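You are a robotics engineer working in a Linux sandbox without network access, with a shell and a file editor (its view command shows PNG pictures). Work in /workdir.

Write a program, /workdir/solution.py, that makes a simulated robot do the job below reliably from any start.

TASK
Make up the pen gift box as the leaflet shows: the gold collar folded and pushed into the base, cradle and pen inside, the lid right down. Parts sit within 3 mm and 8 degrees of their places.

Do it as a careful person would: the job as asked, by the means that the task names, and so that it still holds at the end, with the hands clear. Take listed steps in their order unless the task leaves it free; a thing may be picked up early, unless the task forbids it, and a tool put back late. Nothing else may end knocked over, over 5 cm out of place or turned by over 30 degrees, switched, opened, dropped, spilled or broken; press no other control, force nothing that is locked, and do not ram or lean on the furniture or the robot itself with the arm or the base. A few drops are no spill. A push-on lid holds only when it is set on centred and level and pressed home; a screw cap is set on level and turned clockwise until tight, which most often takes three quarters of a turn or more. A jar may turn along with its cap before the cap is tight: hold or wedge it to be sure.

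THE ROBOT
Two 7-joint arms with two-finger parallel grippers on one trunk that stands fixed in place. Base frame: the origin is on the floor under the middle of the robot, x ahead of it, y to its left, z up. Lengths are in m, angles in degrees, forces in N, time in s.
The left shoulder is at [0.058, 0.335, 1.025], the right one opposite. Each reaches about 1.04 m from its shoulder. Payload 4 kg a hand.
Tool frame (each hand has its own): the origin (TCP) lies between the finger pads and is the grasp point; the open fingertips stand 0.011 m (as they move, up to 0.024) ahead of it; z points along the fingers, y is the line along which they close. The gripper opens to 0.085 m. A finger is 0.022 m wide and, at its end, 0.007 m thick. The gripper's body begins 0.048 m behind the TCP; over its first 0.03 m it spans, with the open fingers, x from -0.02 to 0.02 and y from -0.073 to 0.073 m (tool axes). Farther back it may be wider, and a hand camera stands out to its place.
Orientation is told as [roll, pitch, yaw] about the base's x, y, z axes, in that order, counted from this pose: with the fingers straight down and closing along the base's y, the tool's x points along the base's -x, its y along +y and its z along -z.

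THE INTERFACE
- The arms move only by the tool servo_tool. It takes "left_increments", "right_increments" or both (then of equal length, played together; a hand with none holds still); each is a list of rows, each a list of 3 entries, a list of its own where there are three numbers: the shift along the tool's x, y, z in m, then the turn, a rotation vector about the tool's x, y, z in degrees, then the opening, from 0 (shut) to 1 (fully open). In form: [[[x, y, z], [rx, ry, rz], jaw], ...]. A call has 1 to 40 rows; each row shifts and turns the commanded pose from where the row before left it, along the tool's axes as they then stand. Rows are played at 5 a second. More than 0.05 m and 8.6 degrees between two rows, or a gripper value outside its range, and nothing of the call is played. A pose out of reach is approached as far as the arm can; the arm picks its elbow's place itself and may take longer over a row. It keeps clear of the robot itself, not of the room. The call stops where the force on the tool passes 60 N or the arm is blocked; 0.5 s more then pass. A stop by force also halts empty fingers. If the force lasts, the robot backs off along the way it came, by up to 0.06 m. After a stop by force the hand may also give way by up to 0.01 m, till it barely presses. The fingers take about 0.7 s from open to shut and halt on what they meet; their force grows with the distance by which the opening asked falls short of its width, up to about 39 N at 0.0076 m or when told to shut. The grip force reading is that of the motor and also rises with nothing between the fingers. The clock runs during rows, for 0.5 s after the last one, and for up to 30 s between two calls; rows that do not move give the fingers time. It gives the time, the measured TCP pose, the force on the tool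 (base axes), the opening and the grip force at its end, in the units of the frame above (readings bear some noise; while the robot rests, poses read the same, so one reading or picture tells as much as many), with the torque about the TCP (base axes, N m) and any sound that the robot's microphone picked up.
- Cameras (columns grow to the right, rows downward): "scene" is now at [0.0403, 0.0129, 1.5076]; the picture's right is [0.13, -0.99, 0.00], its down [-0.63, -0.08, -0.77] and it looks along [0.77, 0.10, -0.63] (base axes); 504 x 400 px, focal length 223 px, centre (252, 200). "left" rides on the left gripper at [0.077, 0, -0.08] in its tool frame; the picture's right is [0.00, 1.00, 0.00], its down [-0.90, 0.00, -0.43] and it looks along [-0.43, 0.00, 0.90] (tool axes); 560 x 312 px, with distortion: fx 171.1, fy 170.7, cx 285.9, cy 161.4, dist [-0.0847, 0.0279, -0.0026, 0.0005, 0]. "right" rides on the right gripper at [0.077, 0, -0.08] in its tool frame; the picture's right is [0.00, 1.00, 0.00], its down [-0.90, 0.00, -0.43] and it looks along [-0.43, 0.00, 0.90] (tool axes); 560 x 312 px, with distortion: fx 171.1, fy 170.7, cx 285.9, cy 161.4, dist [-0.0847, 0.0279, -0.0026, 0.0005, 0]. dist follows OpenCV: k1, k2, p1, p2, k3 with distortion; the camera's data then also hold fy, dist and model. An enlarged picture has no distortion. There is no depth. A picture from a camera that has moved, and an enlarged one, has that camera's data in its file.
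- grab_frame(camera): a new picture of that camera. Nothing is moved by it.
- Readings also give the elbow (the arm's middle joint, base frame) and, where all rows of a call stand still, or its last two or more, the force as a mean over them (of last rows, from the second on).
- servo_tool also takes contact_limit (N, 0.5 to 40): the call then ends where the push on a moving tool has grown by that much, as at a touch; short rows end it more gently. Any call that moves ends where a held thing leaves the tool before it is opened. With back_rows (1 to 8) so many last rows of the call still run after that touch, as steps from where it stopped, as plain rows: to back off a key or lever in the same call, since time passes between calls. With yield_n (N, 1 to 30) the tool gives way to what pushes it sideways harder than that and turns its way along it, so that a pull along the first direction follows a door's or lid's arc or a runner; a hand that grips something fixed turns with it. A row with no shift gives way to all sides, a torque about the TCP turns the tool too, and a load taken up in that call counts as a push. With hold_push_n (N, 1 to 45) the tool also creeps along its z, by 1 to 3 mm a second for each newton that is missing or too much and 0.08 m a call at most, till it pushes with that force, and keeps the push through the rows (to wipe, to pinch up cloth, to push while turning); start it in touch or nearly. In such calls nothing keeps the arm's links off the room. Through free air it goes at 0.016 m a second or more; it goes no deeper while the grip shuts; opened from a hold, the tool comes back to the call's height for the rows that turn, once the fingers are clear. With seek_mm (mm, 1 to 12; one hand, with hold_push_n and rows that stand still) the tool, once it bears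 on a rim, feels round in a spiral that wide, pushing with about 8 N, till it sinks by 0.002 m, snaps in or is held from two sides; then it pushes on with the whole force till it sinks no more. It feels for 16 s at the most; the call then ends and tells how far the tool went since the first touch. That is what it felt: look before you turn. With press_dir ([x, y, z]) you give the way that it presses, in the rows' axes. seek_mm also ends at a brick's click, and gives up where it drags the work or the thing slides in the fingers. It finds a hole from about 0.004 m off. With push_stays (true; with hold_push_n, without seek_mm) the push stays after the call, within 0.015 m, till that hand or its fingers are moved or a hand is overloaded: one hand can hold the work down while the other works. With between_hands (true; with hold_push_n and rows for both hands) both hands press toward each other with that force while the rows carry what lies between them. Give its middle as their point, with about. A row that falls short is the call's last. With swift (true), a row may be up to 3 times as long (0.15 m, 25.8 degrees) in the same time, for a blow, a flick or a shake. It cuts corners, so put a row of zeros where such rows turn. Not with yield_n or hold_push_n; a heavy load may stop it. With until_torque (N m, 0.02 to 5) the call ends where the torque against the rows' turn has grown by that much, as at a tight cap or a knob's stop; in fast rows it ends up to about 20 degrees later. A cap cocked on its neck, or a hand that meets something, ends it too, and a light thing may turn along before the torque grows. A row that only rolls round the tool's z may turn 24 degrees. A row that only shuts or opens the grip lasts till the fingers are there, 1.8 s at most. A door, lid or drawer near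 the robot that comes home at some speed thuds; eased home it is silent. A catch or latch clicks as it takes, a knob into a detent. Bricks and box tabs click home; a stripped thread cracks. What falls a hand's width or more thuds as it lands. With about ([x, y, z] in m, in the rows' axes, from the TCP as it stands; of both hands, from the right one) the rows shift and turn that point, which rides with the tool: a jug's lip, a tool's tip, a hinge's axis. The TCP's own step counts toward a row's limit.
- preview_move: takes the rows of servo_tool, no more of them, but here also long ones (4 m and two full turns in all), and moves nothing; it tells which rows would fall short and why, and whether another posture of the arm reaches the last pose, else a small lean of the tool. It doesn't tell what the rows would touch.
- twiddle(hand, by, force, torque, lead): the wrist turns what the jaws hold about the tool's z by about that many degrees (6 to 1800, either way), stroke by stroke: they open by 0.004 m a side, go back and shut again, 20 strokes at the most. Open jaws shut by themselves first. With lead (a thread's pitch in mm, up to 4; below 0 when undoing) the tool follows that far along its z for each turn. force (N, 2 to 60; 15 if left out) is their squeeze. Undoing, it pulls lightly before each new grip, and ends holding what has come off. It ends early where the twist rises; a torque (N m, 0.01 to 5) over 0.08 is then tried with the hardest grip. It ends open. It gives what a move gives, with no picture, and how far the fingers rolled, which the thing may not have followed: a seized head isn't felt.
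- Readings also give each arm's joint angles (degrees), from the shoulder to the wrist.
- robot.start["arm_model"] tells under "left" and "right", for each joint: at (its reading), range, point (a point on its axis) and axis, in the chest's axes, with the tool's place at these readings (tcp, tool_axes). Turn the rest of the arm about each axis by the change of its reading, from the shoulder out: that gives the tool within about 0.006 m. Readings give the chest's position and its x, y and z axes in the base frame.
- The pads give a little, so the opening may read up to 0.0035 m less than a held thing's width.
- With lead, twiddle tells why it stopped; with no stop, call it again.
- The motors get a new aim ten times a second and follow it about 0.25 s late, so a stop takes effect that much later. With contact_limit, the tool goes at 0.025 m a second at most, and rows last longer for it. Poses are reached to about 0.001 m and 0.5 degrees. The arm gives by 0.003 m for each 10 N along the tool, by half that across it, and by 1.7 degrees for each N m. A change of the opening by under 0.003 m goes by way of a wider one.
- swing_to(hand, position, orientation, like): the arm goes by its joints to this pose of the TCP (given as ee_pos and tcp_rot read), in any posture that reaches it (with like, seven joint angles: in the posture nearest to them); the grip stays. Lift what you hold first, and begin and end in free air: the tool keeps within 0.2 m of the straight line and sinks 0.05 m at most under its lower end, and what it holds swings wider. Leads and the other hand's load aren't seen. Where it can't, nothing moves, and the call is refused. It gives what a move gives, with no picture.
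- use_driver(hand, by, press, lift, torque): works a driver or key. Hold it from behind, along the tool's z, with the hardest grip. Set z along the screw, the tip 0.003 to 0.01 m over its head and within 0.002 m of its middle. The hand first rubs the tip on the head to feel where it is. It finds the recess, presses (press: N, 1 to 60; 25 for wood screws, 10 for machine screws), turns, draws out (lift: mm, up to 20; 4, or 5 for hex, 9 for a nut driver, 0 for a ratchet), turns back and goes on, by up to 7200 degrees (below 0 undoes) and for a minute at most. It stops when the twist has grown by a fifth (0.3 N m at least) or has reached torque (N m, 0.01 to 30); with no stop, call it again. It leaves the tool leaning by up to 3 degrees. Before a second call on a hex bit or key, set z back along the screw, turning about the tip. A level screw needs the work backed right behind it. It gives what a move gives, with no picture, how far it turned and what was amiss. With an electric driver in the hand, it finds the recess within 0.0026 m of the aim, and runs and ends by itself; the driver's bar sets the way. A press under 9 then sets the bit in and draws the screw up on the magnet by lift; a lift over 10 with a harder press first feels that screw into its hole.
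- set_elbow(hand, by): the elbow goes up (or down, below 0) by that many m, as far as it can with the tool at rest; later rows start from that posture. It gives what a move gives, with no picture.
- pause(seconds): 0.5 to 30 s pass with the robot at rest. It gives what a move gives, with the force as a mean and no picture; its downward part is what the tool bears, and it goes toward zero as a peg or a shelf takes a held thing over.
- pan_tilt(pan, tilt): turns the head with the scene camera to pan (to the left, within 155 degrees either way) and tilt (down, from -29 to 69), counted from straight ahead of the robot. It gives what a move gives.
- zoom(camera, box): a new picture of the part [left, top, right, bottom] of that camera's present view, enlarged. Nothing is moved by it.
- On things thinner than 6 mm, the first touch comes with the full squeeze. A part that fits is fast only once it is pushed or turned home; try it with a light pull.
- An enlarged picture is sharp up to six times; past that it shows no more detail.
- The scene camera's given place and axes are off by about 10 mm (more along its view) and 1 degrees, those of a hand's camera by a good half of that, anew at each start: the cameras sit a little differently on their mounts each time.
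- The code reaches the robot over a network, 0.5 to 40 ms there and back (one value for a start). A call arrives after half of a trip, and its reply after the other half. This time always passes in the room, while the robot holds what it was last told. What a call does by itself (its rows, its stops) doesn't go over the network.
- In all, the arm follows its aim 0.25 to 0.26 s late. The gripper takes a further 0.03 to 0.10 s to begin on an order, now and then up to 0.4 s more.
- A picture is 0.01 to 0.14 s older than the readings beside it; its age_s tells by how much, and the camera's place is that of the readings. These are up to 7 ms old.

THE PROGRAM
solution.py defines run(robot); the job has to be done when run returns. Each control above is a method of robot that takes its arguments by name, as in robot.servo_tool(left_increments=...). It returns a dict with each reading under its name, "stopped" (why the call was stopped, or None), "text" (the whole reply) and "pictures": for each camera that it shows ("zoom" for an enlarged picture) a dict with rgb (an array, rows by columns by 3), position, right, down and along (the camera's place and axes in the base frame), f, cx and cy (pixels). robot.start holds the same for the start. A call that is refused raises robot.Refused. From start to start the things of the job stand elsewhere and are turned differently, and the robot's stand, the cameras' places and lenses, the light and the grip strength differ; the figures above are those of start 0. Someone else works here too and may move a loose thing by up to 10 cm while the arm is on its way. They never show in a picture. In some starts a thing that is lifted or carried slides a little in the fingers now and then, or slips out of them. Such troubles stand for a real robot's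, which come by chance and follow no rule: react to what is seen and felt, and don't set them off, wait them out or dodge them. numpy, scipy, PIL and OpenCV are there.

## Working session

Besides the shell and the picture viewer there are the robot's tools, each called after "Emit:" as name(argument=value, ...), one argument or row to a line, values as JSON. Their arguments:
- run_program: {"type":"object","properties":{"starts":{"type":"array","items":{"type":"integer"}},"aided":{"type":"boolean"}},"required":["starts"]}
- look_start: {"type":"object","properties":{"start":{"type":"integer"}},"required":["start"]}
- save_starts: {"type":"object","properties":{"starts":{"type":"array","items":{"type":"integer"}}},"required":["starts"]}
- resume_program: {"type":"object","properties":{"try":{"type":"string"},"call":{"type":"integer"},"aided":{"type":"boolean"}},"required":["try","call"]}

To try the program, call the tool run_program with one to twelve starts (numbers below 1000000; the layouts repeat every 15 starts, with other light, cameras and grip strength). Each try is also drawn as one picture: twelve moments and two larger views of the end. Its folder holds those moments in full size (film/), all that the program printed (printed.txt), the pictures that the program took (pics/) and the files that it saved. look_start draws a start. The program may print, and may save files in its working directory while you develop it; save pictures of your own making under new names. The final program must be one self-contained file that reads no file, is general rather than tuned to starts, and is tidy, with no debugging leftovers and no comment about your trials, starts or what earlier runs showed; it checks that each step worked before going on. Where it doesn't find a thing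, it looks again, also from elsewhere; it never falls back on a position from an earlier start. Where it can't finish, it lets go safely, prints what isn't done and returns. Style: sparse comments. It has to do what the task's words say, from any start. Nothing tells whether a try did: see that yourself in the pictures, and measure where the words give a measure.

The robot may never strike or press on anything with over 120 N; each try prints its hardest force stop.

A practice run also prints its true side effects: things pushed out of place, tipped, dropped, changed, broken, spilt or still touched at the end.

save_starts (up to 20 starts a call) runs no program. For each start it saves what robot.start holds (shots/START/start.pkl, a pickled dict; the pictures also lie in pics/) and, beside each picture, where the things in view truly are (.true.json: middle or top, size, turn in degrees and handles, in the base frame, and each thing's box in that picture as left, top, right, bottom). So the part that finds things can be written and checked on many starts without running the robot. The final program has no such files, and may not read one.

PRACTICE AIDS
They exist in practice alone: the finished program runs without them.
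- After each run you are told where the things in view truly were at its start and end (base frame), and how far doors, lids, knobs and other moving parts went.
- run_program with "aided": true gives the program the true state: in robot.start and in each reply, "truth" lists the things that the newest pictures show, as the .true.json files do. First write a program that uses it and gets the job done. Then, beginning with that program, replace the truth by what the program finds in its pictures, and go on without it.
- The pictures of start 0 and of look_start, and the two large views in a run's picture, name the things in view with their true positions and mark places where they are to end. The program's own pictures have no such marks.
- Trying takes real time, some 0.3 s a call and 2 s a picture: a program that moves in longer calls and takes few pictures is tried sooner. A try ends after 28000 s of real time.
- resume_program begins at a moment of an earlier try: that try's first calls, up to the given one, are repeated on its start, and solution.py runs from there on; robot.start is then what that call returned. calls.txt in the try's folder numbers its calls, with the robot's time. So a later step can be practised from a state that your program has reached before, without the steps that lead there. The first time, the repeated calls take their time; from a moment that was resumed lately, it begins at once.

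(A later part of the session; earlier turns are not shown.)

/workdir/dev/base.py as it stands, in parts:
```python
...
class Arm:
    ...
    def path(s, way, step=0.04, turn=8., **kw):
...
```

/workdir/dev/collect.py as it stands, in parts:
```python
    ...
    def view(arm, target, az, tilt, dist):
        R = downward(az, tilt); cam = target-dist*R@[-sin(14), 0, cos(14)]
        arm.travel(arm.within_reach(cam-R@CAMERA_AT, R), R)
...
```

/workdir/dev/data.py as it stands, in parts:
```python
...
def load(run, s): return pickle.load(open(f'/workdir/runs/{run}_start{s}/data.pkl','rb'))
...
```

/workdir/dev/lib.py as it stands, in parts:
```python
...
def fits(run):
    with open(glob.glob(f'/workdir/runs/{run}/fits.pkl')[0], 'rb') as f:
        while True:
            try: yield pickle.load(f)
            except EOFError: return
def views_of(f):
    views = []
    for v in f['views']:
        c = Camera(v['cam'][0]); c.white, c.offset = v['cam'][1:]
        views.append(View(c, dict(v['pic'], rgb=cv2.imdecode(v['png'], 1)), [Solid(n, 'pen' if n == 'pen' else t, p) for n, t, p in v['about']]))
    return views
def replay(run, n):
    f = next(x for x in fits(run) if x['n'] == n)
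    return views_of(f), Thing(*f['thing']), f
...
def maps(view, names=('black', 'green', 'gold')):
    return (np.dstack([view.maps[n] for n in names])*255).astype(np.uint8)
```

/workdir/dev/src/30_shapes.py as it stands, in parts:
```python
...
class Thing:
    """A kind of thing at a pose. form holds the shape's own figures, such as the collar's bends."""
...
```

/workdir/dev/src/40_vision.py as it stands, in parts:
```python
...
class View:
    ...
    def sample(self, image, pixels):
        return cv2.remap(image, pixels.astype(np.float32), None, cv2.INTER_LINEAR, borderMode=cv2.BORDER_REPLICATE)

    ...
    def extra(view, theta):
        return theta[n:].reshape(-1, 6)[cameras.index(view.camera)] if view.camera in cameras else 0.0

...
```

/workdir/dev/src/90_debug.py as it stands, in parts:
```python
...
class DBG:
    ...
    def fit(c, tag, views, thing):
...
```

Emit:
run_program(
  starts=[33,30,38,39],
  aided=true,
)

```text
start 33: the program ran to its end; ended at 481 s after 361 calls; force stops 0; side effects: none; picture: runs/045_start33/film.png
truly, at the start (base frame, m): pen box base middle [0.832, 0.013, 0.752], turned 120.0 degrees; gold card collar middle [0.684, -0.04, 0.753], turned -106.0 degrees; velvet pen cradle middle [0.768, 0.297, 0.751], turned 122.0 degrees; lacquer pen middle [0.568, -0.2, 0.751], turned -85.0 degrees; pen box lid middle [0.787, -0.297, 0.75], turned 130.0 degrees; pen rest middle [0.568, -0.2, 0.745], turned -85.0 degrees; gold card collar right wall middle [0.656, -0.135, 0.753], turned to -0.0 degrees (shut 90.0, open 0.0); gold card collar front wall middle [0.644, -0.028, 0.753], turned to -0.0 degrees (shut 90.0, open 0.0); gold card collar left wall middle [0.711, 0.055, 0.753], turned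 to -0.0 degrees (shut 90.0, open 0.0)
truly, at the end (base frame, m): pen box base middle [0.595, 0.065, 0.752], turned 75.0 degrees; gold card collar middle [0.595, 0.065, 0.744], turned -105.0 degrees; velvet pen cradle middle [0.596, 0.064, 0.755], turned 75.0 degrees; lacquer pen middle [0.596, 0.064, 0.767], turned -105.0 degrees; pen box lid middle [0.595, 0.064, 0.774], turned -105.0 degrees; pen rest middle [0.568, -0.2, 0.745], turned -85.0 degrees
truly, parts that move: gold card collar right wall turns from 90 (shut) to 0 (open) degrees: -0 at the start, -3.8 to 96.4 on the way, 88.1 at the end; gold card collar front wall turns from 90 (shut) to 0 (open) degrees: -0 at the start, -0 to 89.4 on the way, 88.8 at the end; gold card collar left wall turns from 90 (shut) to 0 (open) degrees: -0 at the start, -4.5 to 90.5 on the way, 90.1 at the end; gold card collar back wall turns from 90 (shut) to 0 (open) degrees: -0 at the start, -0 to 89.8 on the way, 89.2 at the end
lid: stopped in row 7 (right hand): the held thing left the tool; the commanded pose is now the measured one
The gift box is made up.

start 30: the program ran to its end; ended at 504 s after 388 calls; force stops 0; side effects: none; picture: runs/045_start30/film.png
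truly, at the start (base frame, m): pen box base middle [0.802, 0.118, 0.752], turned 177.0 degrees; gold card collar middle [0.627, 0.102, 0.753], turned -102.0 degrees; velvet pen cradle middle [0.744, 0.383, 0.751], turned 143.0 degrees; lacquer pen middle [0.565, -0.086, 0.746], turned 129.0 degrees; pen box lid middle [0.849, -0.25, 0.75], turned 36.0 degrees; pen rest middle [0.65, -0.2, 0.745], turned -90.0 degrees; gold card collar front wall middle [0.586, 0.111, 0.753], turned to -0.0 degrees (shut 90.0, open 0.0); gold card collar left wall middle [0.648, 0.198, 0.753], turned to -0.0 degrees (shut 90.0, open 0.0); gold card collar right wall middle [0.605, 0.006, 0.753], turned to -0.0 degrees (shut 90.0, open 0.0); gold card collar back wall middle [0.668, 0.093, 0.753], turned to -0.0 degrees (shut 90.0, open 0.0)
truly, at the end (base frame, m): pen box base middle [0.707, 0.0, 0.752], turned 91.0 degrees; gold card collar middle [0.707, 0.001, 0.744], turned -89.0 degrees; velvet pen cradle middle [0.707, 0.001, 0.755], turned 91.0 degrees; lacquer pen middle [0.707, 0.002, 0.767], turned 91.0 degrees; pen box lid middle [0.707, 0.0, 0.774], turned 91.0 degrees; pen rest middle [0.65, -0.2, 0.745], turned -90.0 degrees
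truly, parts that move: gold card collar front wall turns from 90 (shut) to 0 (open) degrees: -0 at the start, -0 to 90 on the way, 88.6 at the end; gold card collar left wall turns from 90 (shut) to 0 (open) degrees: -0 at the start, -4.2 to 91.5 on the way, 90.9 at the end; gold card collar right wall turns from 90 (shut) to 0 (open) degrees: -0 at the start, -4 to 101.4 on the way, 87.5 at the end; gold card collar back wall turns from 90 (shut) to 0 (open) degrees: -0 at the start, -0.9 to 90 on the way, 89.3 at the end
The gift box is made up.

start 38: the program ran to its end; ended at 510 s after 388 calls; force stops 0; side effects: none; picture: runs/045_start38/film.png
truly, at the start (base frame, m): pen box base middle [0.752, -0.098, 0.752], turned -95.0 degrees; gold card collar middle [0.636, -0.107, 0.753], turned -99.0 degrees; velvet pen cradle middle [0.67, 0.209, 0.751], turned -86.0 degrees; lacquer pen middle [0.71, -0.32, 0.746], turned 76.0 degrees; pen box lid middle [0.821, -0.39, 0.75], turned 94.0 degrees; gold card collar right wall middle [0.621, -0.205, 0.753], turned to -0.0 degrees (shut 90.0, open 0.0); pen rest middle [0.65, -0.3, 0.745], turned -90.0 degrees; gold card collar front wall middle [0.595, -0.101, 0.753], turned to -0.0 degrees (shut 90.0, open 0.0); gold card collar back wall middle [0.677, -0.113, 0.753], turned to -0.0 degrees (shut 90.0, open 0.0); gold card collar left wall middle [0.651, -0.009, 0.753], turned to -0.0 degrees (shut 90.0, open 0.0)
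truly, at the end (base frame, m): pen box base middle [0.595, 0.119, 0.752], turned -90.0 degrees; gold card collar middle [0.595, 0.119, 0.744], turned -90.0 degrees; velvet pen cradle middle [0.596, 0.12, 0.755], turned -90.0 degrees; lacquer pen middle [0.596, 0.12, 0.767], turned 90.0 degrees; pen box lid middle [0.595, 0.119, 0.774], turned -90.0 degrees; pen rest middle [0.65, -0.3, 0.745], turned -90.0 degrees; gold card collar left wall middle [0.596, 0.202, 0.76], turned to 88.4 degrees (shut 90.0, open 0.0)
truly, parts that move: gold card collar right wall turns from 90 (shut) to 0 (open) degrees: -0 at the start, -3.9 to 97.3 on the way, 89.8 at the end; gold card collar front wall turns from 90 (shut) to 0 (open) degrees: -0 at the start, -0 to 90 on the way, 88.3 at the end; gold card collar back wall turns from 90 (shut) to 0 (open) degrees: -0 at the start, -0.7 to 89.9 on the way, 89.6 at the end; gold card collar left wall turns from 90 (shut) to 0 (open) degrees: -0 at the start, -4.3 to 90.4 on the way, 88.4 at the end
lid: the fingers missed the lid
lid: the lid sits askew in the fingers
The gift box is made up.

start 39: the program ran to its end; ended at 439 s after 318 calls; force stops 0; side effects: none; picture: runs/045_start39/film.png
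truly, at the start (base frame, m): pen box base middle [0.82, -0.001, 0.752], turned 59.0 degrees; gold card collar middle [0.665, 0.096, 0.753], turned -103.0 degrees; velvet pen cradle middle [0.786, 0.313, 0.751], turned 30.0 degrees; lacquer pen middle [0.609, -0.125, 0.75], turned -170.0 degrees; pen box lid middle [0.781, -0.239, 0.75], turned 72.0 degrees; gold card collar front wall middle [0.624, 0.106, 0.753], turned to -0.0 degrees (shut 90.0, open 0.0); gold card collar left wall middle [0.688, 0.192, 0.753], turned to -0.0 degrees (shut 90.0, open 0.0); pen rest middle [0.635, -0.108, 0.745], turned -91.0 degrees; gold card collar back wall middle [0.706, 0.086, 0.753], turned to -0.0 degrees (shut 90.0, open 0.0); gold card collar right wall middle [0.642, 0.0, 0.753], turned to -0.0 degrees (shut 90.0, open 0.0)
truly, at the end (base frame, m): pen box base middle [0.574, -0.255, 0.752], turned 90.0 degrees; gold card collar middle [0.665, 0.096, 0.753], turned -103.0 degrees; velvet pen cradle middle [0.786, 0.313, 0.751], turned 30.0 degrees; lacquer pen middle [0.609, -0.125, 0.75], turned -170.0 degrees; pen box lid middle [0.781, -0.239, 0.75], turned 72.0 degrees
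truly, parts that move: gold card collar front wall turns from 90 (shut) to 0 (open) degrees: -0 at the start, -0 to -0 on the way, -0 at the end; gold card collar left wall turns from 90 (shut) to 0 (open) degrees: -0 at the start, -0 to -0 on the way, -0 at the end; gold card collar back wall turns from 90 (shut) to 0 (open) degrees: -0 at the start, -0 to -0 on the way, -0 at the end; gold card collar right wall turns from 90 (shut) to 0 (open) degrees: -0 at the start, -0 to -0 on the way, -0 at the end
collar: the base does not lie still
collar: the base does not lie still
collar: the base does not lie still
collar: the base does not lie still
collar: the base does not lie still
collar: the base does not lie still
collar: the base does not lie still
collar: the base does not lie still
Not done: collar, cradle, pen, lid
```

```bash
cd /workdir; sed -n 1,200p runs/045_start39/log.txt | grep -v "^.*ease" | sed -n 1,45p | cut -c1-210; echo; for s in 33 30 38; do echo == $s; awk '/===== lid/{f=1} f' runs/045_start$s/log.txt | grep -E "ease|poised|push|press|STOP|SETBACK" | cut -c1-150; done
```

```text
[0 0s] ===== measuring the table
[39 64s] #1 collar calibration left [664.9  96.  751.4] tilt [ 0. -0.] [0. 0. 0. 0.] m [0.98 0.99 0.99 0.99 0.99 1.   0.99 0.98 0.99 0.99] err [-0.1 -0.  -0.9] yaw -0.0 walls {'f': 0, 'l': 0, 'b': 0, 'r': 0}
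[39 64s] aim 1.0 [ 4.63  2.63 -7.77 -0.01  0.54  0.33]
[39 64s] table 0.7394 [ -2.66  -1.08 -15.38   0.07  -0.08  -0.07] [-5.75 -0.04  1.49 -0.76 -0.04 -0.36]
[39 64s] DONE measuring the table base[0.82, -0.001, 0.752] y59.0 t0 collar[0.665, 0.096, 0.753] y-103.0 t0 cradle[0.786, 0.313, 0.751] y30.0 t0 pen[0.609, -0.125, 0.75] y-170.0 t13 lid[0.781, -0.239, 0.75] y72
[39 64s] ===== collar
[41 66s] #2 base  scene [819.8   1.1 739.4] tilt [-0.  0.]  m [0.84] err [-0.2  2.1 -0.6] yaw 0.2
[41 66s] #3 collar  scene [664.5  95.2 751.8] tilt [-0.1  0.1] [ 0.4 -0.3 -0.1  0.1] m [0.99] err [-0.5 -0.8 -0.4] yaw -0.1 walls {'f': 0, 'l': 0, 'b': 0, 'r': 0}
[41 66s] #4 cradle  scene [783.9 310.6 739.4] tilt [-0.  0.]  m [0.85] err [-2.1 -2.4 -0.6] yaw 0.0
[41 66s] #5 pen  scene [ 618.2 -123.9  739.2] tilt [-0.2  0. ] [0.] m [0.9] err [ 9.2  1.1 -4.8] yaw -1.4
[41 66s] #6 lid  scene [ 782.3 -235.5  739.4] tilt [-0.  0.]  m [0.63] err [ 1.3  3.5 -0.6] yaw 0.6
[41 66s] #7 rest  scene [ 637.3 -106.3  739.4] tilt [-0.  0.]  m [0.93] err [ 2.3  1.7 -0.6] yaw 0.4
[41 66s] #8 rest  scene [1005.3  504.4  739.4] tilt [0. 0.]  m [0.48] err [370.3 612.4  -0.6] yaw 0.5
[41 66s] spot base [ 574.   -255.    739.37] 90.0 score 0.0168
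[44 76s] #9 base  right [820.8  -0.9 739.4] tilt [0. 0.]  m [0.98] err [ 0.8  0.1 -0.6] yaw 0.8
[47 78s] #10 base  right [820.5  -1.2 739.3] tilt [ 0. -0.]  m [0.98 0.97] err [ 0.5 -0.2 -0.7] yaw 0.6
[47 78s] grip base 2.4381 gap 0.072 tilt 35.0 at [-7.34  0.   26.71] None
[52 86s] grasp right base width 0.058 force 35.5 [ 1.2 -0.1 -0.3] [ 0.14 -1.07  2.12]
[55 88s] #11 base held right [821.2  -2.4 798.7] tilt [0.1 0.1]  m [1.] err [ 0.2  0.6 -1.3] yaw 0.7 t0
[58 93s] #12 base held right [ 575.3 -255.3  798.9] tilt [0.4 0.2]  m [0.99] err [ 0.4  0.6 -1.1] yaw -0.2 t0
[68 106s] #13 base  right [ 572.8 -256.   739.2] tilt [ 0. -0.]  m [0.99] err [-0.2  0.  -0.8] yaw -0.1
[71 109s] #14 base  right [ 572.8 -255.9  739.3] tilt [ 0. -0.]  m [0.99 0.35] err [-0.2  0.1 -0.7] yaw -0.1
[72 109s] #15 base  right [ 573.2 -256.4  739.3] tilt [-0.  0.]  m [0.98] err [ 0.2 -0.4 -0.7] yaw -0.1
[72 109s] #16 base  right [ 790.9 -312.4  739.4] tilt [-0.  0.]  m 0 err [217.9 -56.4  -0.6] yaw -83.2
[76 116s] #17 base  right [ 572.8 -255.8  739.3] tilt [ 0. -0.]  m [1.] err [-0.2  0.2 -0.7] yaw -0.2
[79 119s] #18 base  right [ 572.8 -255.9  739.4] tilt [-0. -0.]  m [1.   0.35] err [-0.2  0.1 -0.6] yaw -0.2
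[80 119s] #19 base  right [ 572.8 -256.4  739.3] tilt [0. 0.]  m [0.98] err [-0.2 -0.4 -0.7] yaw -0.1
[80 119s] #20 base  right [ 790.8 -310.8  739.4] tilt [0. 0.]  m 0 err [217.8 -54.8  -0.6] yaw -84.0
[84 125s] #21 base  right [ 572.9 -255.8  739.3] tilt [ 0. -0.]  m [1.] err [-0.1  0.2 -0.7] yaw -0.1
[87 128s] #22 base  right [ 572.9 -256.   739.4] tilt [-0. -0.]  m [1.   0.35] err [-0.1  0.  -0.6] yaw -0.2
[88 128s] #23 base  right [ 572.9 -256.6  739.3] tilt [-0.  0.]  m [0.99] err [-0.1 -0.6 -0.7] yaw -0.3
[88 128s] #24 base  right [ 791.1 -312.3  739.4] tilt [-0.  0.]  m 0 err [218.1 -56.3  -0.6] yaw -83.2
[88 128s] SETBACK the base does not lie still at work:1724 > collar_step:1585 > prepare:1256 > shift:1190 > measure_box:1211 > measure:1207
[90 135s] ===== collar
[95 140s] #25 base  right [ 572.9 -256.   739.3] tilt [ 0. -0.]  m [0.99] err [-0.1 -0.  -0.7] yaw -0.1
[98 143s] #26 base  right [ 573.9 -256.1  739.9] tilt [ 0.2 -3.1]  m [0.94 0.91] err [ 0.3 -0.1 -0.1] yaw -0.1
[99 143s] aim 0.9889 [ -3.85   1.91 -15.82   0.04   0.18  -0.09]
[99 143s] spot base [ 574.   -255.    739.37] 90.0 score 0.0168
[102 150s] #27 base  right [ 573.6 -255.8  739.2] tilt [0. 0.]  m [0.99] err [ 0.6  0.2 -0.8] yaw -0.2
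[103 150s] #28 pen  right [ 617.5 -121.9  739.2] tilt [-0.1  0. ] [-0.] m [0.79] err [ 8.5  3.1 -4.8] yaw 1.7
[103 150s] #29 rest  right [ 635.2 -108.1  739.3] tilt [-0.  0.]  m [0.87] err [ 0.2 -0.1 -0.7] yaw 0.4
[106 153s] #30 base  right [ 573.4 -256.   739.3] tilt [ 0. -0.]  m [1.   0.99] err [ 0.4 -0.  -0.7] yaw -0.2
[106 153s] grip base 1.8641 gap 0.072 tilt 15.0 at [-3.31  0.   26.01] None
[111 161s] grasp right base width 0.0583 force 34.6 [0.1 0.5 1.1] [ 2.52 -0.38 -1.84]
[114 163s] #31 base held right [ 573.5 -255.7  799.6] tilt [ 0.1 -0. ]  m [0.98] err [ 0.5 -0.7 -1.4] yaw -0.1 t0

== 33
[296 402s] STOP stopped in row 7 (right hand): the held thing left the tool; the commanded pose is now the measured one lid_step>insert_lid>hover>trav
[296 402s] SETBACK stopped in row 7 (right hand): the held thing left the tool; the commanded pose is now the measured one at work:1724 > lid_step:166
[324 434s] ease [0.17 0.6  6.94] [ 0.07 -0.01 -0.22] [ 0.3  0.6 -0.5] [ 0.01  0.02 -0.01]
[325 435s] ease [ 0.57 -0.6   5.84] [ 0.07 -0.01  0.28] [-0.2 -0.5  0.1] [-0.03 -0.02  0.  ]
[326 436s] ease [-0.73  0.2   2.94] [-0.44  0.03 -0.15] [-0.2 -0.1 -0.1] [0. 0. 0.]
[327 437s] ease [-0.43 -0.4   0.74] [ 0.09  0.08 -0.2 ] [ 0.6 -0.6 -0.4] [0.02 0.04 0.01]
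[328 438s] ease [ 0.27 -0.3  -0.06] [0.09 0.08 0.3 ] [-0.5 -0.1 -0.2] [-0.01 -0.01 -0.01]
[328 438s] poised lid [-0.  0. 46.] yaw 1 tilt 0
[328 438s] ease [ 0.27 -0.3  15.69] [0.09 0.08 0.3 ] [-0.5 -0.1 -0.2] [-0.01 -0.01 -0.01]
[329 439s] ease [-0.13  0.1  13.89] [ 0.06 -0.41 -0.23] [ 0.4 -0.2 -1.4] [ 0.01  0.   -0.03]
[330 441s] ease [-0.03  0.3  12.49] [-0.    0.11  0.3 ] [-0.1  1.4 -0.5] [-0.01  0.   -0.01]
[331 441s] ease [ 0.07 -1.   10.69] [ 0.07 -0.01 -0.12] [ 0.1 -0.6  0.9] [ 0.   -0.03  0.01]
[332 442s] ease [ 0.47  0.   10.49] [ 0.07 -0.01 -0.12] [-0.5 -1.7  3.3] [-0.02 -0.02  0.02]
[333 443s] ease [ 0.47  0.3  10.19] [ 0.04 -0.1  -0.15] [-0.1 -1.   5. ] [-0.04  0.05 -0.02]
[334 444s] ease [-0.63  0.6   3.69] [-0.46 -0.06  0.33] [-0.2 -0.3 -0.8] [-0.01 -0.03  0.01]
[335 445s] ease [-0.53 -1.1   1.89] [ 0.27  0.34 -0.12] [0.1 0.4 0.5] [-0.04 -0.03 -0.01]
[336 446s] ease [0.17 1.3  0.79] [ 0.26 -0.06 -0.12] [ 0.  -1.1  0.3] [0.   0.   0.01]
[337 447s] ease [0.37 0.2  0.09] [-0.27 -0.12  0.32] [ 0.2 -0.1  0.9] [ 0.03 -0.02 -0.06]
[337 447s] lid push 0.0001 [ 0.2 -0.1  0.9] [ 0.03 -0.02 -0.06]
[349 467s] lid press -0.0001 [-3.9  0.1 15.5] [-0.01  0.09  0.04]
[350 468s] STOP stopped in row 3 (left hand): the held thing left the tool; the commanded pose is now the measured one _run_code>lid_step>rise>move
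== 30
[354 464s] ease [-0.27 -0.39 10.44] [-0.35  0.32  0.42] [-0.2  0.3 -0.9] [-0.03  0.    0.03]
[355 465s] ease [-0.57  0.81  6.44] [ 0.05 -0.13 -0.09] [-0.1  0.9  0.4] [ 0.01 -0.04 -0.01]
[356 466s] ease [ 1.73 -1.19  5.14] [ 0.15  0.23 -0.13] [ 1.  -0.2 -0.7] [ 0.01 -0.01 -0.03]
[357 467s] ease [-0.27  0.21  3.04] [ 0.05 -0.32 -0.08] [ 0.1  0.4 -0.9] [ 0.01 -0.03 -0.03]
[358 468s] ease [-0.47  0.61  0.34] [ 0.05  0.32 -0.08] [-0.5  0.5 -0.3] [-0.02  0.01 -0.06]
[358 468s] poised lid [-0. -0. 47.] yaw 0 tilt 0
[358 468s] ease [-0.47  0.61 16.09] [ 0.05  0.32 -0.08] [-0.5  0.5 -0.3] [-0.02  0.01 -0.06]
[359 468s] ease [-0.37 -0.49 14.39] [-0.45 -0.32 -0.17] [0.8 0.  0.5] [0.   0.01 0.03]
[360 469s] ease [ 0.43  0.51 12.29] [0.05 0.23 0.37] [-0.1  0.2 -0.6] [ 0.    0.02 -0.03]
[361 471s] ease [-0.27  0.41 10.59] [ 0.05 -0.32 -0.08] [-0.8  0.   2.6] [-0.01  0.02  0.05]
[362 471s] ease [0.53 0.11 9.99] [ 0.15  0.32 -0.08] [ 0.2 -0.3  4.6] [0.   0.09 0.04]
[363 473s] ease [-0.37 -0.49  6.29] [ 0.05 -0.23 -0.03] [-0.2  0.3 -1.4] [-0.02  0.    0.  ]
[364 474s] ease [-0.17 -0.19  3.79] [-0.05  0.32 -0.08] [-0.2 -0.3 -1.1] [ 0.06  0.   -0.01]
[365 475s] ease [-0.27  0.31  1.59] [ 0.05 -0.23 -0.03] [0.1 0.4 0.5] [ 0.03  0.03 -0.01]
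[366 476s] ease [-0.27 -0.19 -0.51] [ 0.05 -0.13  0.01] [ 0.  -0.7  1.2] [0.1  0.01 0.06]
[366 476s] lid push -0.0005 [ 0.  -0.7  1.2] [0.1  0.01 0.06]
[377 491s] lid press -0.0004 [-1.4 -2.2 12.7] [-0.14  0.14  0.02]
[378 492s] STOP stopped in row 3 (right hand): the held thing left the tool; the commanded pose is now the measured one _run_code>lid_step>rise>move
== 38
[299 399s] SETBACK the fingers missed the lid at work:1724 > lid_step:1666 > fetch:1279 > take:1056 > grasp:1025
[319 424s] SETBACK the lid sits askew in the fingers at work:1724 > lid_step:1666 > fetch:1281
[353 473s] ease [-2.11 -0.87  9.07] [-0.06  0.03 -0.03] [ 0.5  0.2 -1.4] [ 0.06 -0.02 -0.03]
[354 474s] ease [0.69 0.63 6.07] [-0.06  0.12 -0.06] [ 1.1  0.2 -1.5] [ 0.01 -0.02 -0.01]
[355 475s] ease [ 0.19 -0.27  4.67] [-0.06  0.12 -0.06] [-0.9 -0.3 -0.7] [ 0.03 -0.01 -0.04]
[356 476s] ease [0.19 0.93 1.67] [ 0.24 -0.17  0.32] [ 0.3  0.8 -1.8] [-0.07  0.02 -0.04]
[357 476s] ease [ 0.19 -0.47  0.77] [-0.06 -0.36 -0.13] [-0.4 -0.8  0.1] [-0.03 -0.02  0.  ]
[358 477s] ease [-0.31 -0.37  0.27] [-0.06  0.12 -0.06] [-0.6  0.2 -0.6] [-0.02  0.01 -0.01]
[358 477s] poised lid [ 0.  0. 47.] yaw 0 tilt 0
[358 477s] ease [-0.31 -0.37 16.02] [-0.06  0.12 -0.06] [-0.6  0.2 -0.6] [-0.02  0.01 -0.01]
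[359 478s] ease [ 0.69 -0.37 14.92] [-0.06  0.12 -0.06] [-0.3 -0.1 -0.6] [-0.04 -0.01  0.  ]
[360 479s] ease [ 0.49 -0.17 12.62] [-0.06  0.12 -0.06] [0.2 0.7 0.1] [ 0.   -0.02 -0.02]
[361 479s] ease [ 0.49  1.73 10.92] [-0.06  0.12 -0.06] [-0.5 -0.2  0.3] [-0.02  0.    0.  ]
[362 480s] ease [ 0.39 -0.27 10.32] [ 0.14 -0.27 -0.15] [-0.4 -0.1  2.9] [-0.1   0.09 -0.04]
[363 481s] ease [ 0.89 -0.27  9.82] [-0.06  0.12  0.14] [-0.6  0.1  4.3] [-0.11  0.02 -0.06]
[364 482s] ease [ 0.59 -0.37  9.52] [-0.06 -0.07  0.19] [0.2 0.2 7.5] [-0.03  0.04 -0.09]
[365 482s] ease [-2.11  1.13  2.42] [ 0.14  0.02 -0.13] [ 0.   0.9 -1.2] [0.03 0.   0.02]
[366 483s] ease [ 0.69 -0.07  1.02] [ 0.14 -0.07  0.29] [0.4 0.4 0.1] [ 0.01 -0.02  0.  ]
[367 484s] ease [-0.41 -0.17  0.22] [ 0.14 -0.07 -0.11] [-0.1 -0.6  0.2] [-0.02 -0.03  0.02]
[367 484s] lid push 0.0002 [-0.1 -0.6  0.2] [-0.02 -0.03  0.02]
[377 498s] lid press -0.0012 [-4.7  1.9 13.2] [0.11 0.11 0.02]
[378 499s] STOP stopped in row 3 (left hand): the held thing left the tool; the commanded pose is now the measured one _run_code>lid_step>rise>move
```

```bash
cd /workdir; cat dev/show.py; python3 dev/show.py 045_start39:14,15,26
```

```text
import sys; sys.path.insert(0, '/workdir')
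from dev.lib import *
ims, labels = [], []
for a in sys.argv[1:]:
    if ':' not in a: continue
    run, ns = a.split(':')
    for n in ns.split(','):
        views, t, f = replay(run, int(n))
        for v in views: ims.append(draw(v, [] if 'raw' in sys.argv else [t], 1.3, 'raw' not in sys.argv)); labels.append(f'{run} #{n} {t.name}')
sheet(ims, 2, labels=labels)
```

View /tmp/t.png

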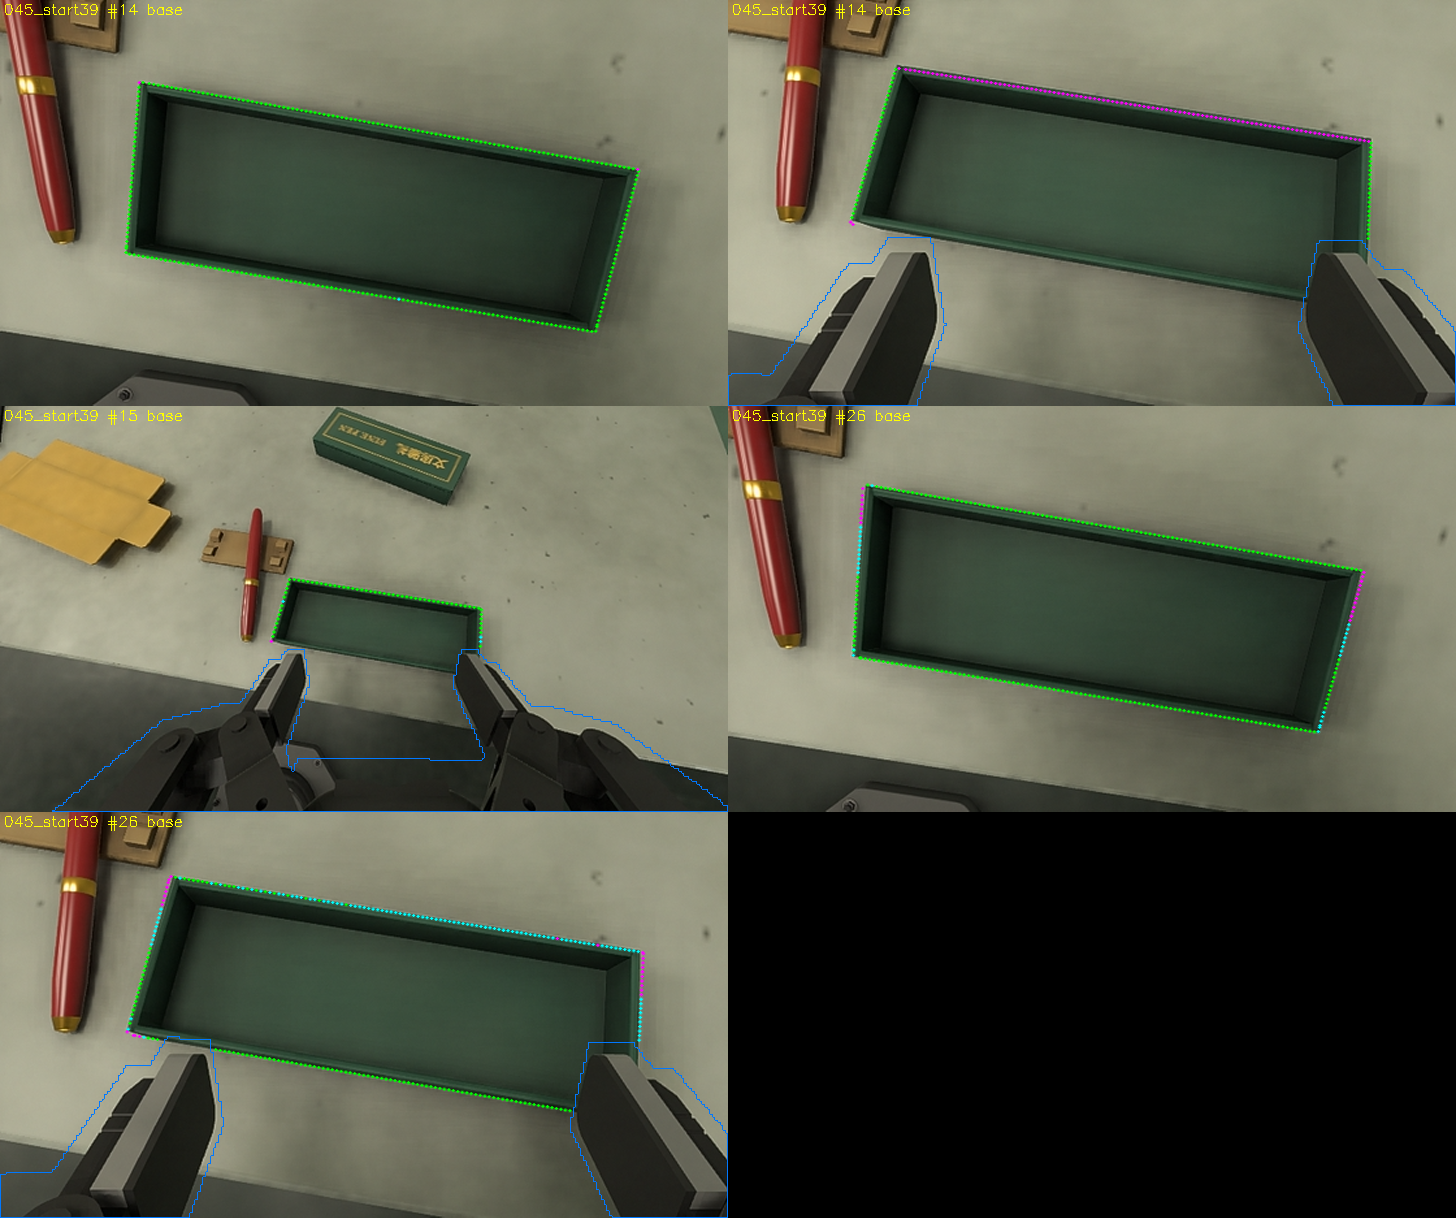

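```bash
cd /workdir; cat dev/lib.py; ls dev; ls runs | wc -l; du -sh runs; df -h . | tail -1
```

```text
import glob, pickle, numpy as np
from dev.data import *
for f in sorted(glob.glob('/workdir/dev/src/[1-8]*.py')): exec(compile(open(f).read(), f, 'exec'))
class DBG:
    say = fit = step = trace = staticmethod(lambda *a, **k: None)
NAMES = {'base': 'pen box base', 'box': 'pen box base', 'closed': 'pen box base', 'collar': 'gold card collar', 'cradle': 'velvet pen cradle', 'pen': 'lacquer pen', 'lid': 'pen box lid', 'rest': 'pen rest'}
np.set_printoptions(precision=2, suppress=True, linewidth=200)
def fits(run):
    with open(glob.glob(f'/workdir/runs/{run}/fits.pkl')[0], 'rb') as f:
        while True:
            try: yield pickle.load(f)
            except EOFError: return
def views_of(f):
    views = []
    for v in f['views']:
        c = Camera(v['cam'][0]); c.white, c.offset = v['cam'][1:]
        views.append(View(c, dict(v['pic'], rgb=cv2.imdecode(v['png'], 1)), [Solid(n, 'pen' if n == 'pen' else t, p) for n, t, p in v['about']]))
    return views
def replay(run, n):
    f = next(x for x in fits(run) if x['n'] == n)
    return views_of(f), Thing(*f['thing']), f
def err(thing, f):
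    o = f['truth'][NAMES[thing.name]]; h = 0.00075 if thing.name == 'collar' else o['size'][2]/2
    return np.r_[(thing.at([0, 0, h])-o['centre'])*1e3, wrap(thing.yaw-o['yaw'], 180)]
def draw(view, things=(), scale=1.5, occl=True):
    im = cv2.resize(view.rgb.astype(np.uint8), None, fx=scale, fy=scale, interpolation=cv2.INTER_CUBIC)
    def P(uv): return tuple(int(x) for x in ((np.array(uv)+0.5)*scale-0.5)*16)
    if occl:
        g = np.stack(np.meshgrid(np.arange(0, view.size[0], 2.), np.arange(0, view.size[1], 2.)), -1)
        m = cv2.resize(view.hidden(g).astype(np.uint8), im.shape[1::-1], interpolation=cv2.INTER_NEAREST)
        cv2.drawContours(im, cv2.findContours(m, cv2.RETR_LIST, cv2.CHAIN_APPROX_SIMPLE)[0], -1, (0, 120, 255), 1)
    for t in things:
        parts = t.parts()
        for r, c in zip(*outline(view, t.name, parts, 0.0)):
            g = borders(view, c, r[None, 6:], r[None, 3:5], 3)[0]
            cv2.circle(im, P(r[6:]), 16, (0, 255, 0) if abs(g) < 0.6 else (0, 255, 255) if abs(g) < 1.3 else (255, 0, 255), -1, cv2.LINE_AA, 4)
    return im
def maps(view, names=('black', 'green', 'gold')):
    return (np.dstack([view.maps[n] for n in names])*255).astype(np.uint8)
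base.py
build.py
collect.py
data.py
e1.py
e2.py
e3.py
e4.py
e5.py
e6.py
e7.py
e8.py
e9.py
ed.py
faults.py
kin.py
layouts.py
lib.py
model.py
o.py
plan.py
refit.py
show.py
src
src_v1
src_v2
sum.py
t1.py
t2.py
t3.py
t4.py
x1.py
x2.py
x3.py
x4.py
x5.py
x6.py
104
2.8G	runs
/dev/vda        252G  4.2G   77G   6% /
```

```bash
cd /workdir; cat dev/refit.py; cat > dev/r2.py <<'EOF'
# refit saved multi-view hand fits with the current sources; print stats by kind
import sys; sys.path.insert(0, '/workdir')
from dev.lib import *
import dev.lib as L, collections
runs = [d.split('/')[-1] for pat in sys.argv[2:] for d in sorted(glob.glob(f'/workdir/runs/{pat}*'))]
out = {}
for run in runs:
    try: F = list(fits(run))
    except IndexError: continue
    for f in F:
        if f['tag'] == 'calibration' or f['views'][-1]['cam'][0] == 'scene': continue
        old = Thing(*f['thing'])
        if NAMES.get(old.name) not in f['truth'] or np.linalg.norm(err(old, f)[:3]) > 4: continue
        t = fit(views_of(f), Thing(*f['guess']), f['play'], f['reach'])
        out[run, f['n']] = (old.name, f['tag'], len(f['views']), err(t, f), min(t.matches), t.match)
pickle.dump(out, open(sys.argv[1], 'wb'))
EOF
cat > dev/r2s.py <<'EOF'
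import sys, pickle, numpy as np, collections
np.set_printoptions(precision=2, suppress=True, linewidth=200)
A = [pickle.load(open(p, 'rb')) for p in sys.argv[1:]]
G = collections.defaultdict(list)
for k, v in A[0].items(): G[v[:3]].append(k)
for g in sorted(G):
    s = ''
    for a in A:
        E = np.array([a[k][3] for k in G[g]]); M = np.array([a[k][4] for k in G[g]])
        s += ' | rms %s m %.2f low %d' % (np.sqrt((E**2).mean(0)), M.mean(), (M < 0.6).sum())
    print(str(g).ljust(26), str(len(G[g])).rjust(3), s)
EOF
time python3 dev/r2.py /tmp/a.pkl 036 045 029 &
cp -r dev/src /tmp/src_bak; wait
```

```text
import sys; sys.path.insert(0, '/workdir')
from dev.lib import *
import re, time
for run in sys.argv[2:]:
    for f in fits(run):
        key = '%s %s %s' % (f['thing'][0], f['tag'], f['views'][-1]['cam'][0])
        if not re.search(sys.argv[1], key) or f['tag'] == 'calibration': continue
        views = views_of(f); old = Thing(*f['thing'])
        if old.name in NAMES and np.hypot(*err(old, f)[:2]) > 20: continue
        t0 = time.time(); t = fit(views, Thing(*f['guess']), f['play'], f['reach'])
        print(run[-2:], f['n'], key, 'f%d' % views[-1].f, 'm', np.array(t.matches), [len(m) for m in t.dbg[0]], 'old', err(old, f).round(1), 'new', err(t, f).round(1), top_fits(views[-1], t), '%.2fs' % (time.time()-t0))
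real	4m18.307s
user	8m6.666s
sys	0m12.139s
```

```bash
cd /workdir; cat > /tmp/e.py <<'EOF'
import sys; sys.path.insert(0,'/workdir')
from dev.ed import F
with F('40') as f:
    f.rep("span = int(np.clip(share * reach * view.f", "span = int(np.clip(max(share * reach, 0.002) * view.f")
EOF
python3 /tmp/e.py; time OMP_NUM_THREADS=1 OPENBLAS_NUM_THREADS=1 python3 dev/r2.py /tmp/b.pkl 036 045 029; python3 dev/r2s.py /tmp/a.pkl /tmp/b.pkl
```

```text
('base', '', 1)             93  | rms [0.41 0.39 0.57 0.27] m 0.99 low 0 | rms [0.41 0.39 0.57 0.27] m 0.99 low 0
('base', '', 2)             67  | rms [0.4  0.37 0.51 0.27] m 0.76 low 24 | rms [0.4  0.37 0.51 0.27] m 0.76 low 24
('base', 'held', 1)         42  | rms [0.52 0.48 0.69 0.38] m 0.99 low 0 | rms [0.52 0.48 0.69 0.38] m 0.99 low 0
('box', '', 1)              79  | rms [0.5  0.47 0.27 0.46] m 0.91 low 2 | rms [0.5  0.47 0.27 0.46] m 0.91 low 2
('box', '', 2)              77  | rms [0.5  0.43 0.32 0.34] m 0.92 low 0 | rms [0.5  0.43 0.32 0.34] m 0.92 low 0
('box', 'held', 1)          12  | rms [0.34 0.59 1.2  0.28] m 0.92 low 0 | rms [0.34 0.59 1.2  0.28] m 0.92 low 0
('closed', '', 1)           16  | rms [0.41 0.59 0.31 0.36] m 0.99 low 0 | rms [0.41 0.59 0.31 0.36] m 0.99 low 0
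('closed', '', 2)           16  | rms [0.5  0.5  0.38 0.36] m 0.97 low 0 | rms [0.5  0.5  0.38 0.36] m 0.97 low 0
('collar', '', 1)           35  | rms [0.83 0.61 0.59 0.46] m 0.88 low 4 | rms [0.83 0.61 0.59 0.46] m 0.88 low 4
('collar', '', 2)           21  | rms [0.49 0.45 0.44 0.36] m 0.99 low 0 | rms [0.49 0.45 0.44 0.36] m 0.99 low 0
('collar', 'held', 1)      122  | rms [0.54 0.68 0.73 0.29] m 0.99 low 0 | rms [0.54 0.68 0.73 0.29] m 0.99 low 0
('collar', 'held', 2)       45  | rms [0.38 0.73 0.54 0.5 ] m 0.69 low 19 | rms [0.38 0.73 0.54 0.5 ] m 0.69 low 19
('cradle', '', 1)           22  | rms [0.7  0.7  0.3  0.37] m 0.88 low 2 | rms [0.7  0.7  0.3  0.37] m 0.88 low 2
('cradle', '', 2)           18  | rms [0.47 0.37 0.31 0.39] m 0.91 low 0 | rms [0.47 0.37 0.31 0.39] m 0.91 low 0
('cradle', 'held', 1)       18  | rms [0.61 0.54 0.63 0.36] m 0.92 low 0 | rms [0.61 0.54 0.63 0.36] m 0.92 low 0
('cradle', 'held', 2)       36  | rms [0.44 0.55 1.39 0.28] m 0.82 low 2 | rms [0.44 0.55 1.39 0.28] m 0.82 low 2
('cradle', 'packed', 2)     47  | rms [0.43 0.45 0.6  0.37] m 0.77 low 6 | rms [0.43 0.46 0.6  0.37] m 0.77 low 6
('lid', '', 1)              31  | rms [0.59 0.8  0.33 0.34] m 0.93 low 1 | rms [0.59 0.8  0.33 0.34] m 0.93 low 1
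('lid', '', 2)              22  | rms [0.44 0.35 0.32 0.35] m 0.91 low 0 | rms [0.44 0.35 0.32 0.35] m 0.91 low 0
('lid', 'held', 1)          21  | rms [0.38 0.36 0.82 0.47] m 0.99 low 0 | rms [0.38 0.36 0.82 0.47] m 0.99 low 0
('lid', 'held', 2)          36  | rms [0.41 0.37 0.79 0.35] m 0.91 low 1 | rms [0.41 0.37 0.79 0.35] m 0.91 low 1
('pen', '', 1)              24  | rms [0.53 0.99 0.96 0.3 ] m 0.98 low 0 | rms [0.53 0.99 0.96 0.3 ] m 0.98 low 0
('pen', '', 2)              26  | rms [0.39 0.5  1.28 0.31] m 0.93 low 0 | rms [0.39 0.5  1.28 0.31] m 0.93 low 0
('pen', 'held', 1)          19  | rms [0.48 0.5  0.95 0.28] m 0.97 low 0 | rms [0.48 0.5  0.95 0.28] m 0.97 low 0
('pen', 'held', 2)          38  | rms [0.36 0.52 0.7  0.39] m 0.89 low 0 | rms [0.36 0.52 0.7  0.39] m 0.89 low 0
('pen', 'packed', 2)        21  | rms [0.45 0.55 0.82 0.31] m 0.92 low 0 | rms [0.46 0.55 0.83 0.31] m 0.92 low 0
('rest', '', 1)             19  | rms [0.47 0.5  0.35 0.28] m 0.86 low 2 | rms [0.47 0.5  0.35 0.28] m 0.86 low 2
real	3m43.328s
user	3m33.764s
sys	0m9.490s
```

```bash
cd /workdir; grep -n "span = " dev/src/40_vision.py; cat > /tmp/d.py <<'EOF'
import sys; sys.path.insert(0, '/workdir')
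from dev.lib import *
views, t, f = replay('045_start39', 14)
r = fit(views, Thing(*f['guess']), f['play'], f['reach'])
marks, gaps, hits = r.dbg[:3]
print(r.matches, [v.f/np.linalg.norm(t.p-v.origin)/1e3 for v in views])
m, g = marks[1], gaps[1]
print(np.c_[m[::12, 6:], m[::12, 3:5], g[::12]])
v = views[1]
k = [i for i in range(len(m)) if m[i, 4] < -0.9][40]
line = m[k, 6:] + np.arange(-14, 10, 1.0)[:, None] * m[k, 3:5]
print(np.c_[np.arange(-14, 10), v.sample(v.rgb, line[None])[0], v.sample(v.maps['green'], line[None])[0]], v.camera.white)
EOF
python3 /tmp/d.py
```

```text
170:            span = int(np.clip(max(share * reach, 0.002) * view.f / np.linalg.norm(thing.p - view.origin), 3, 60))
179:        gap, span = np.concatenate(gaps), np.concatenate(spans)
[np.float64(0.9931506849315068), np.float64(0.3475609756097561)] [np.float64(1.9057471128815064), np.float64(1.9606033334668185)]
[[ 95.67 172.23  -0.29   0.96  -2.74]
 [104.8  133.37  -0.96  -0.28   0.07]
 [116.67  93.08  -0.96  -0.28   0.12]
 [128.53  52.79  -0.96  -0.28   0.14]
 [163.91  57.18   0.15  -0.99   2.65]
 [205.41  63.63   0.15  -0.99   2.39]
 [246.91  70.09   0.15  -0.99   2.55]
 [288.41  76.54   0.15  -0.99   2.32]
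 [329.91  82.99   0.15  -0.99   2.57]
 [371.41  89.44   0.15  -0.99   2.65]
 [412.91  95.89   0.15  -0.99   2.57]
 [454.42 102.35   0.15  -0.99   2.73]
 [493.88 116.51   1.     0.03   0.05]
 [492.71 158.5    1.     0.03  -0.13]]
[[-14.    20.27  29.29  20.29   1.  ]
 [-13.    20.91  30.31  20.95   1.  ]
 [-12.    21.36  31.56  21.76   1.  ]
 [-11.    22.31  33.    23.     1.  ]
 [-10.    22.84  34.01  23.9    1.  ]
 [ -9.    25.12  36.94  26.5    1.  ]
 [ -8.    26.44  38.47  27.44   1.  ]
 [ -7.    28.36  40.79  29.58   1.  ]
 [ -6.    26.47  40.76  28.91   1.  ]
 [ -5.    26.29  43.02  30.58   1.  ]
 [ -4.    29.66  50.    35.34   1.  ]
 [ -3.    54.63  79.57  61.35   1.  ]
 [ -2.    64.02  92.36  71.17   1.  ]
 [ -1.    60.06  91.01  67.88   1.  ]
 [  0.    61.64  92.05  68.29   1.  ]
 [  1.    65.33  92.02  68.73   1.  ]
 [  2.    58.24  75.99  52.73   0.88]
 [  3.   127.72 134.68 112.73   0.  ]
 [  4.   146.55 147.3  125.55   0.  ]
 [  5.   143.78 141.99 119.98   0.  ]
 [  6.   143.   141.97 119.97   0.  ]
 [  7.   142.86 141.86 119.69   0.  ]
 [  8.   143.25 142.25 120.25   0.  ]
 [  9.   142.03 141.05 119.05   0.  ]] [153. 152. 130.]
```

```bash
cd /workdir; cp /tmp/src_bak/40_vision.py dev/src/40_vision.py; cat > /tmp/e.py <<'EOF'
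import sys; sys.path.insert(0,'/workdir')
from dev.ed import F
with F('40') as f:
    f.rep('''    The result carries match, the share of its outline that was found.
''', '''    Views may also give way a little to one another. The result carries match, the share of its outline that was found.
''')
    f.rep('''    play = np.maximum(np.concatenate([play] + [mount[camera.name == 'scene'] for camera in cameras]), 1e-9)
''', '''    give = [[0.0003] * 2] * len(views) if len(views) > 1 and not cameras else []
    play = np.maximum(np.concatenate([play, *give, *[mount[camera.name == 'scene'] for camera in cameras]]), 1e-9)
''')
    f.rep('''    def extra(view, theta):
''', '''    def extra(view, theta):
        if give:
            return np.r_[theta[n:].reshape(-1, 2)[views.index(view)], np.zeros(4)]
''')
    f.rep("zip(cameras, theta[n:].reshape(-1, 6))]", "zip(cameras, np.split(theta[n:], len(cameras) or 1))]")
EOF
python3 /tmp/e.py; sed -i "s/        old = Thing(\*f\['thing'\])/        if len(f['views']) < 2: continue\n        old = Thing(*f['thing'])/" dev/r2.py; export OMP_NUM_THREADS=1 OPENBLAS_NUM_THREADS=1; (python3 dev/r2.py /tmp/b1.pkl 036 & python3 dev/r2.py /tmp/b2.pkl 045 029; wait); python3 -c "
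import pickle
a=pickle.load(open('/tmp/b1.pkl','rb')); a.update(pickle.load(open('/tmp/b2.pkl','rb'))); pickle.dump(a,open('/tmp/b.pkl','wb'))"; python3 dev/r2s.py /tmp/b.pkl /tmp/a.pkl
```

```text
('base', '', 2)             67  | rms [0.32 0.37 0.55 0.28] m 0.99 low 0 | rms [0.4  0.37 0.51 0.27] m 0.76 low 24
('box', '', 2)              77  | rms [0.47 0.44 0.27 0.34] m 0.93 low 0 | rms [0.5  0.43 0.32 0.34] m 0.92 low 0
('closed', '', 2)           16  | rms [0.44 0.44 0.41 0.36] m 0.99 low 0 | rms [0.5  0.5  0.38 0.36] m 0.97 low 0
('collar', '', 2)           21  | rms [0.46 0.47 0.35 0.34] m 0.99 low 0 | rms [0.49 0.45 0.44 0.36] m 0.99 low 0
('collar', 'held', 2)       45  | rms [0.39 0.73 0.48 0.41] m 0.94 low 3 | rms [0.38 0.73 0.54 0.5 ] m 0.69 low 19
('cradle', '', 2)           18  | rms [0.48 0.39 0.32 0.39] m 0.92 low 0 | rms [0.47 0.37 0.31 0.39] m 0.91 low 0
('cradle', 'held', 2)       36  | rms [0.43 0.54 1.37 0.27] m 0.82 low 2 | rms [0.44 0.55 1.39 0.28] m 0.82 low 2
('cradle', 'packed', 2)     47  | rms [0.43 0.44 0.56 0.37] m 0.78 low 6 | rms [0.43 0.45 0.6  0.37] m 0.77 low 6
('lid', '', 2)              22  | rms [0.45 0.35 0.32 0.35] m 0.91 low 0 | rms [0.44 0.35 0.32 0.35] m 0.91 low 0
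('lid', 'held', 2)          36  | rms [0.41 0.38 0.78 0.36] m 0.93 low 1 | rms [0.41 0.37 0.79 0.35] m 0.91 low 1
('pen', '', 2)              26  | rms [0.41 0.52 1.7  0.3 ] m 0.93 low 0 | rms [0.39 0.5  1.28 0.31] m 0.93 low 0
('pen', 'held', 2)          38  | rms [0.35 0.52 0.7  0.39] m 0.89 low 0 | rms [0.36 0.52 0.7  0.39] m 0.89 low 0
('pen', 'packed', 2)        21  | rms [0.42 0.51 0.54 0.31] m 0.98 low 0 | rms [0.45 0.55 0.82 0.31] m 0.92 low 0
```

```bash
cd /workdir; python3 -c "
import pickle, numpy as np
a=pickle.load(open('/tmp/a.pkl','rb')); b=pickle.load(open('/tmp/b.pkl','rb'))
print([(k[0][-7:],k[1], round(a[k][3][2],1), round(b[k][3][2],1)) for k in b if b[k][:2]==('pen','')])
print([(k[0][-7:],k[1], b[k][:2], round(a[k][4],2), round(b[k][4],2), round(b[k][5],2)) for k in b if b[k][4]<0.6])
" | sed 's/np.float64//g'
```

```text
[('start30', 45, (-0.1), (-0.0)), ('start31', 40, (0.2), (-0.1)), ('start32', 52, (1.0), (0.7)), ('start33', 43, (0.6), (-0.3)), ('start34', 38, (-1.2), (-1.0)), ('start35', 44, (0.3), (0.3)), ('start36', 43, (1.5), (1.2)), ('start37', 39, (0.5), (0.0)), ('start37', 42, (0.9), (0.8)), ('start30', 45, (1.5), (1.1)), ('start33', 40, (0.1), (-0.6)), ('start38', 39, (-0.9), (-0.6)), ('start12', 43, (0.4), (-0.4)), ('start16', 38, (-0.4), (-0.3)), ('start17', 45, (0.4), (0.3)), ('start18', 45, (-0.4), (-1.1)), ('start19', 39, (0.8), (0.6)), ('start26', 37, (-0.4), (-0.3)), ('start26', 52, (-0.8), (-0.5)), ('start26', 60, (-0.7), (-0.4)), ('start26', 71, (0.5), (0.5)), ('start29', 38, (-0.4), (-0.4)), ('start29', 53, (2.9), (4.8)), ('start29', 61, (2.6), (5.1)), ('start29', 76, (3.0), (3.1)), ('start29', 78, (2.5), (2.7))]
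[('start33', 24, ('collar', 'held'), (0.29), (0.47), (0.68)), ('start33', 25, ('collar', 'held'), (0.49), (0.48), (0.68)), ('start33', 26, ('collar', 'held'), (0.48), (0.49), (0.68)), ('start12', 36, ('cradle', 'held'), (0.42), (0.42), (0.65)), ('start12', 37, ('cradle', 'held'), (0.48), (0.48), (0.68)), ('start16', 49, ('lid', 'held'), (0.48), (0.3), (0.62)), ('start29', 44, ('cradle', 'packed'), (0.36), (0.36), (0.46)), ('start29', 49, ('cradle', 'packed'), (0.34), (0.34), (0.47)), ('start29', 57, ('cradle', 'packed'), (0.35), (0.34), (0.46)), ('start29', 67, ('cradle', 'packed'), (0.4), (0.4), (0.66)), ('start29', 70, ('cradle', 'packed'), (0.39), (0.4), (0.67)), ('start29', 82, ('cradle', 'packed'), (0.37), (0.38), (0.53))]
```

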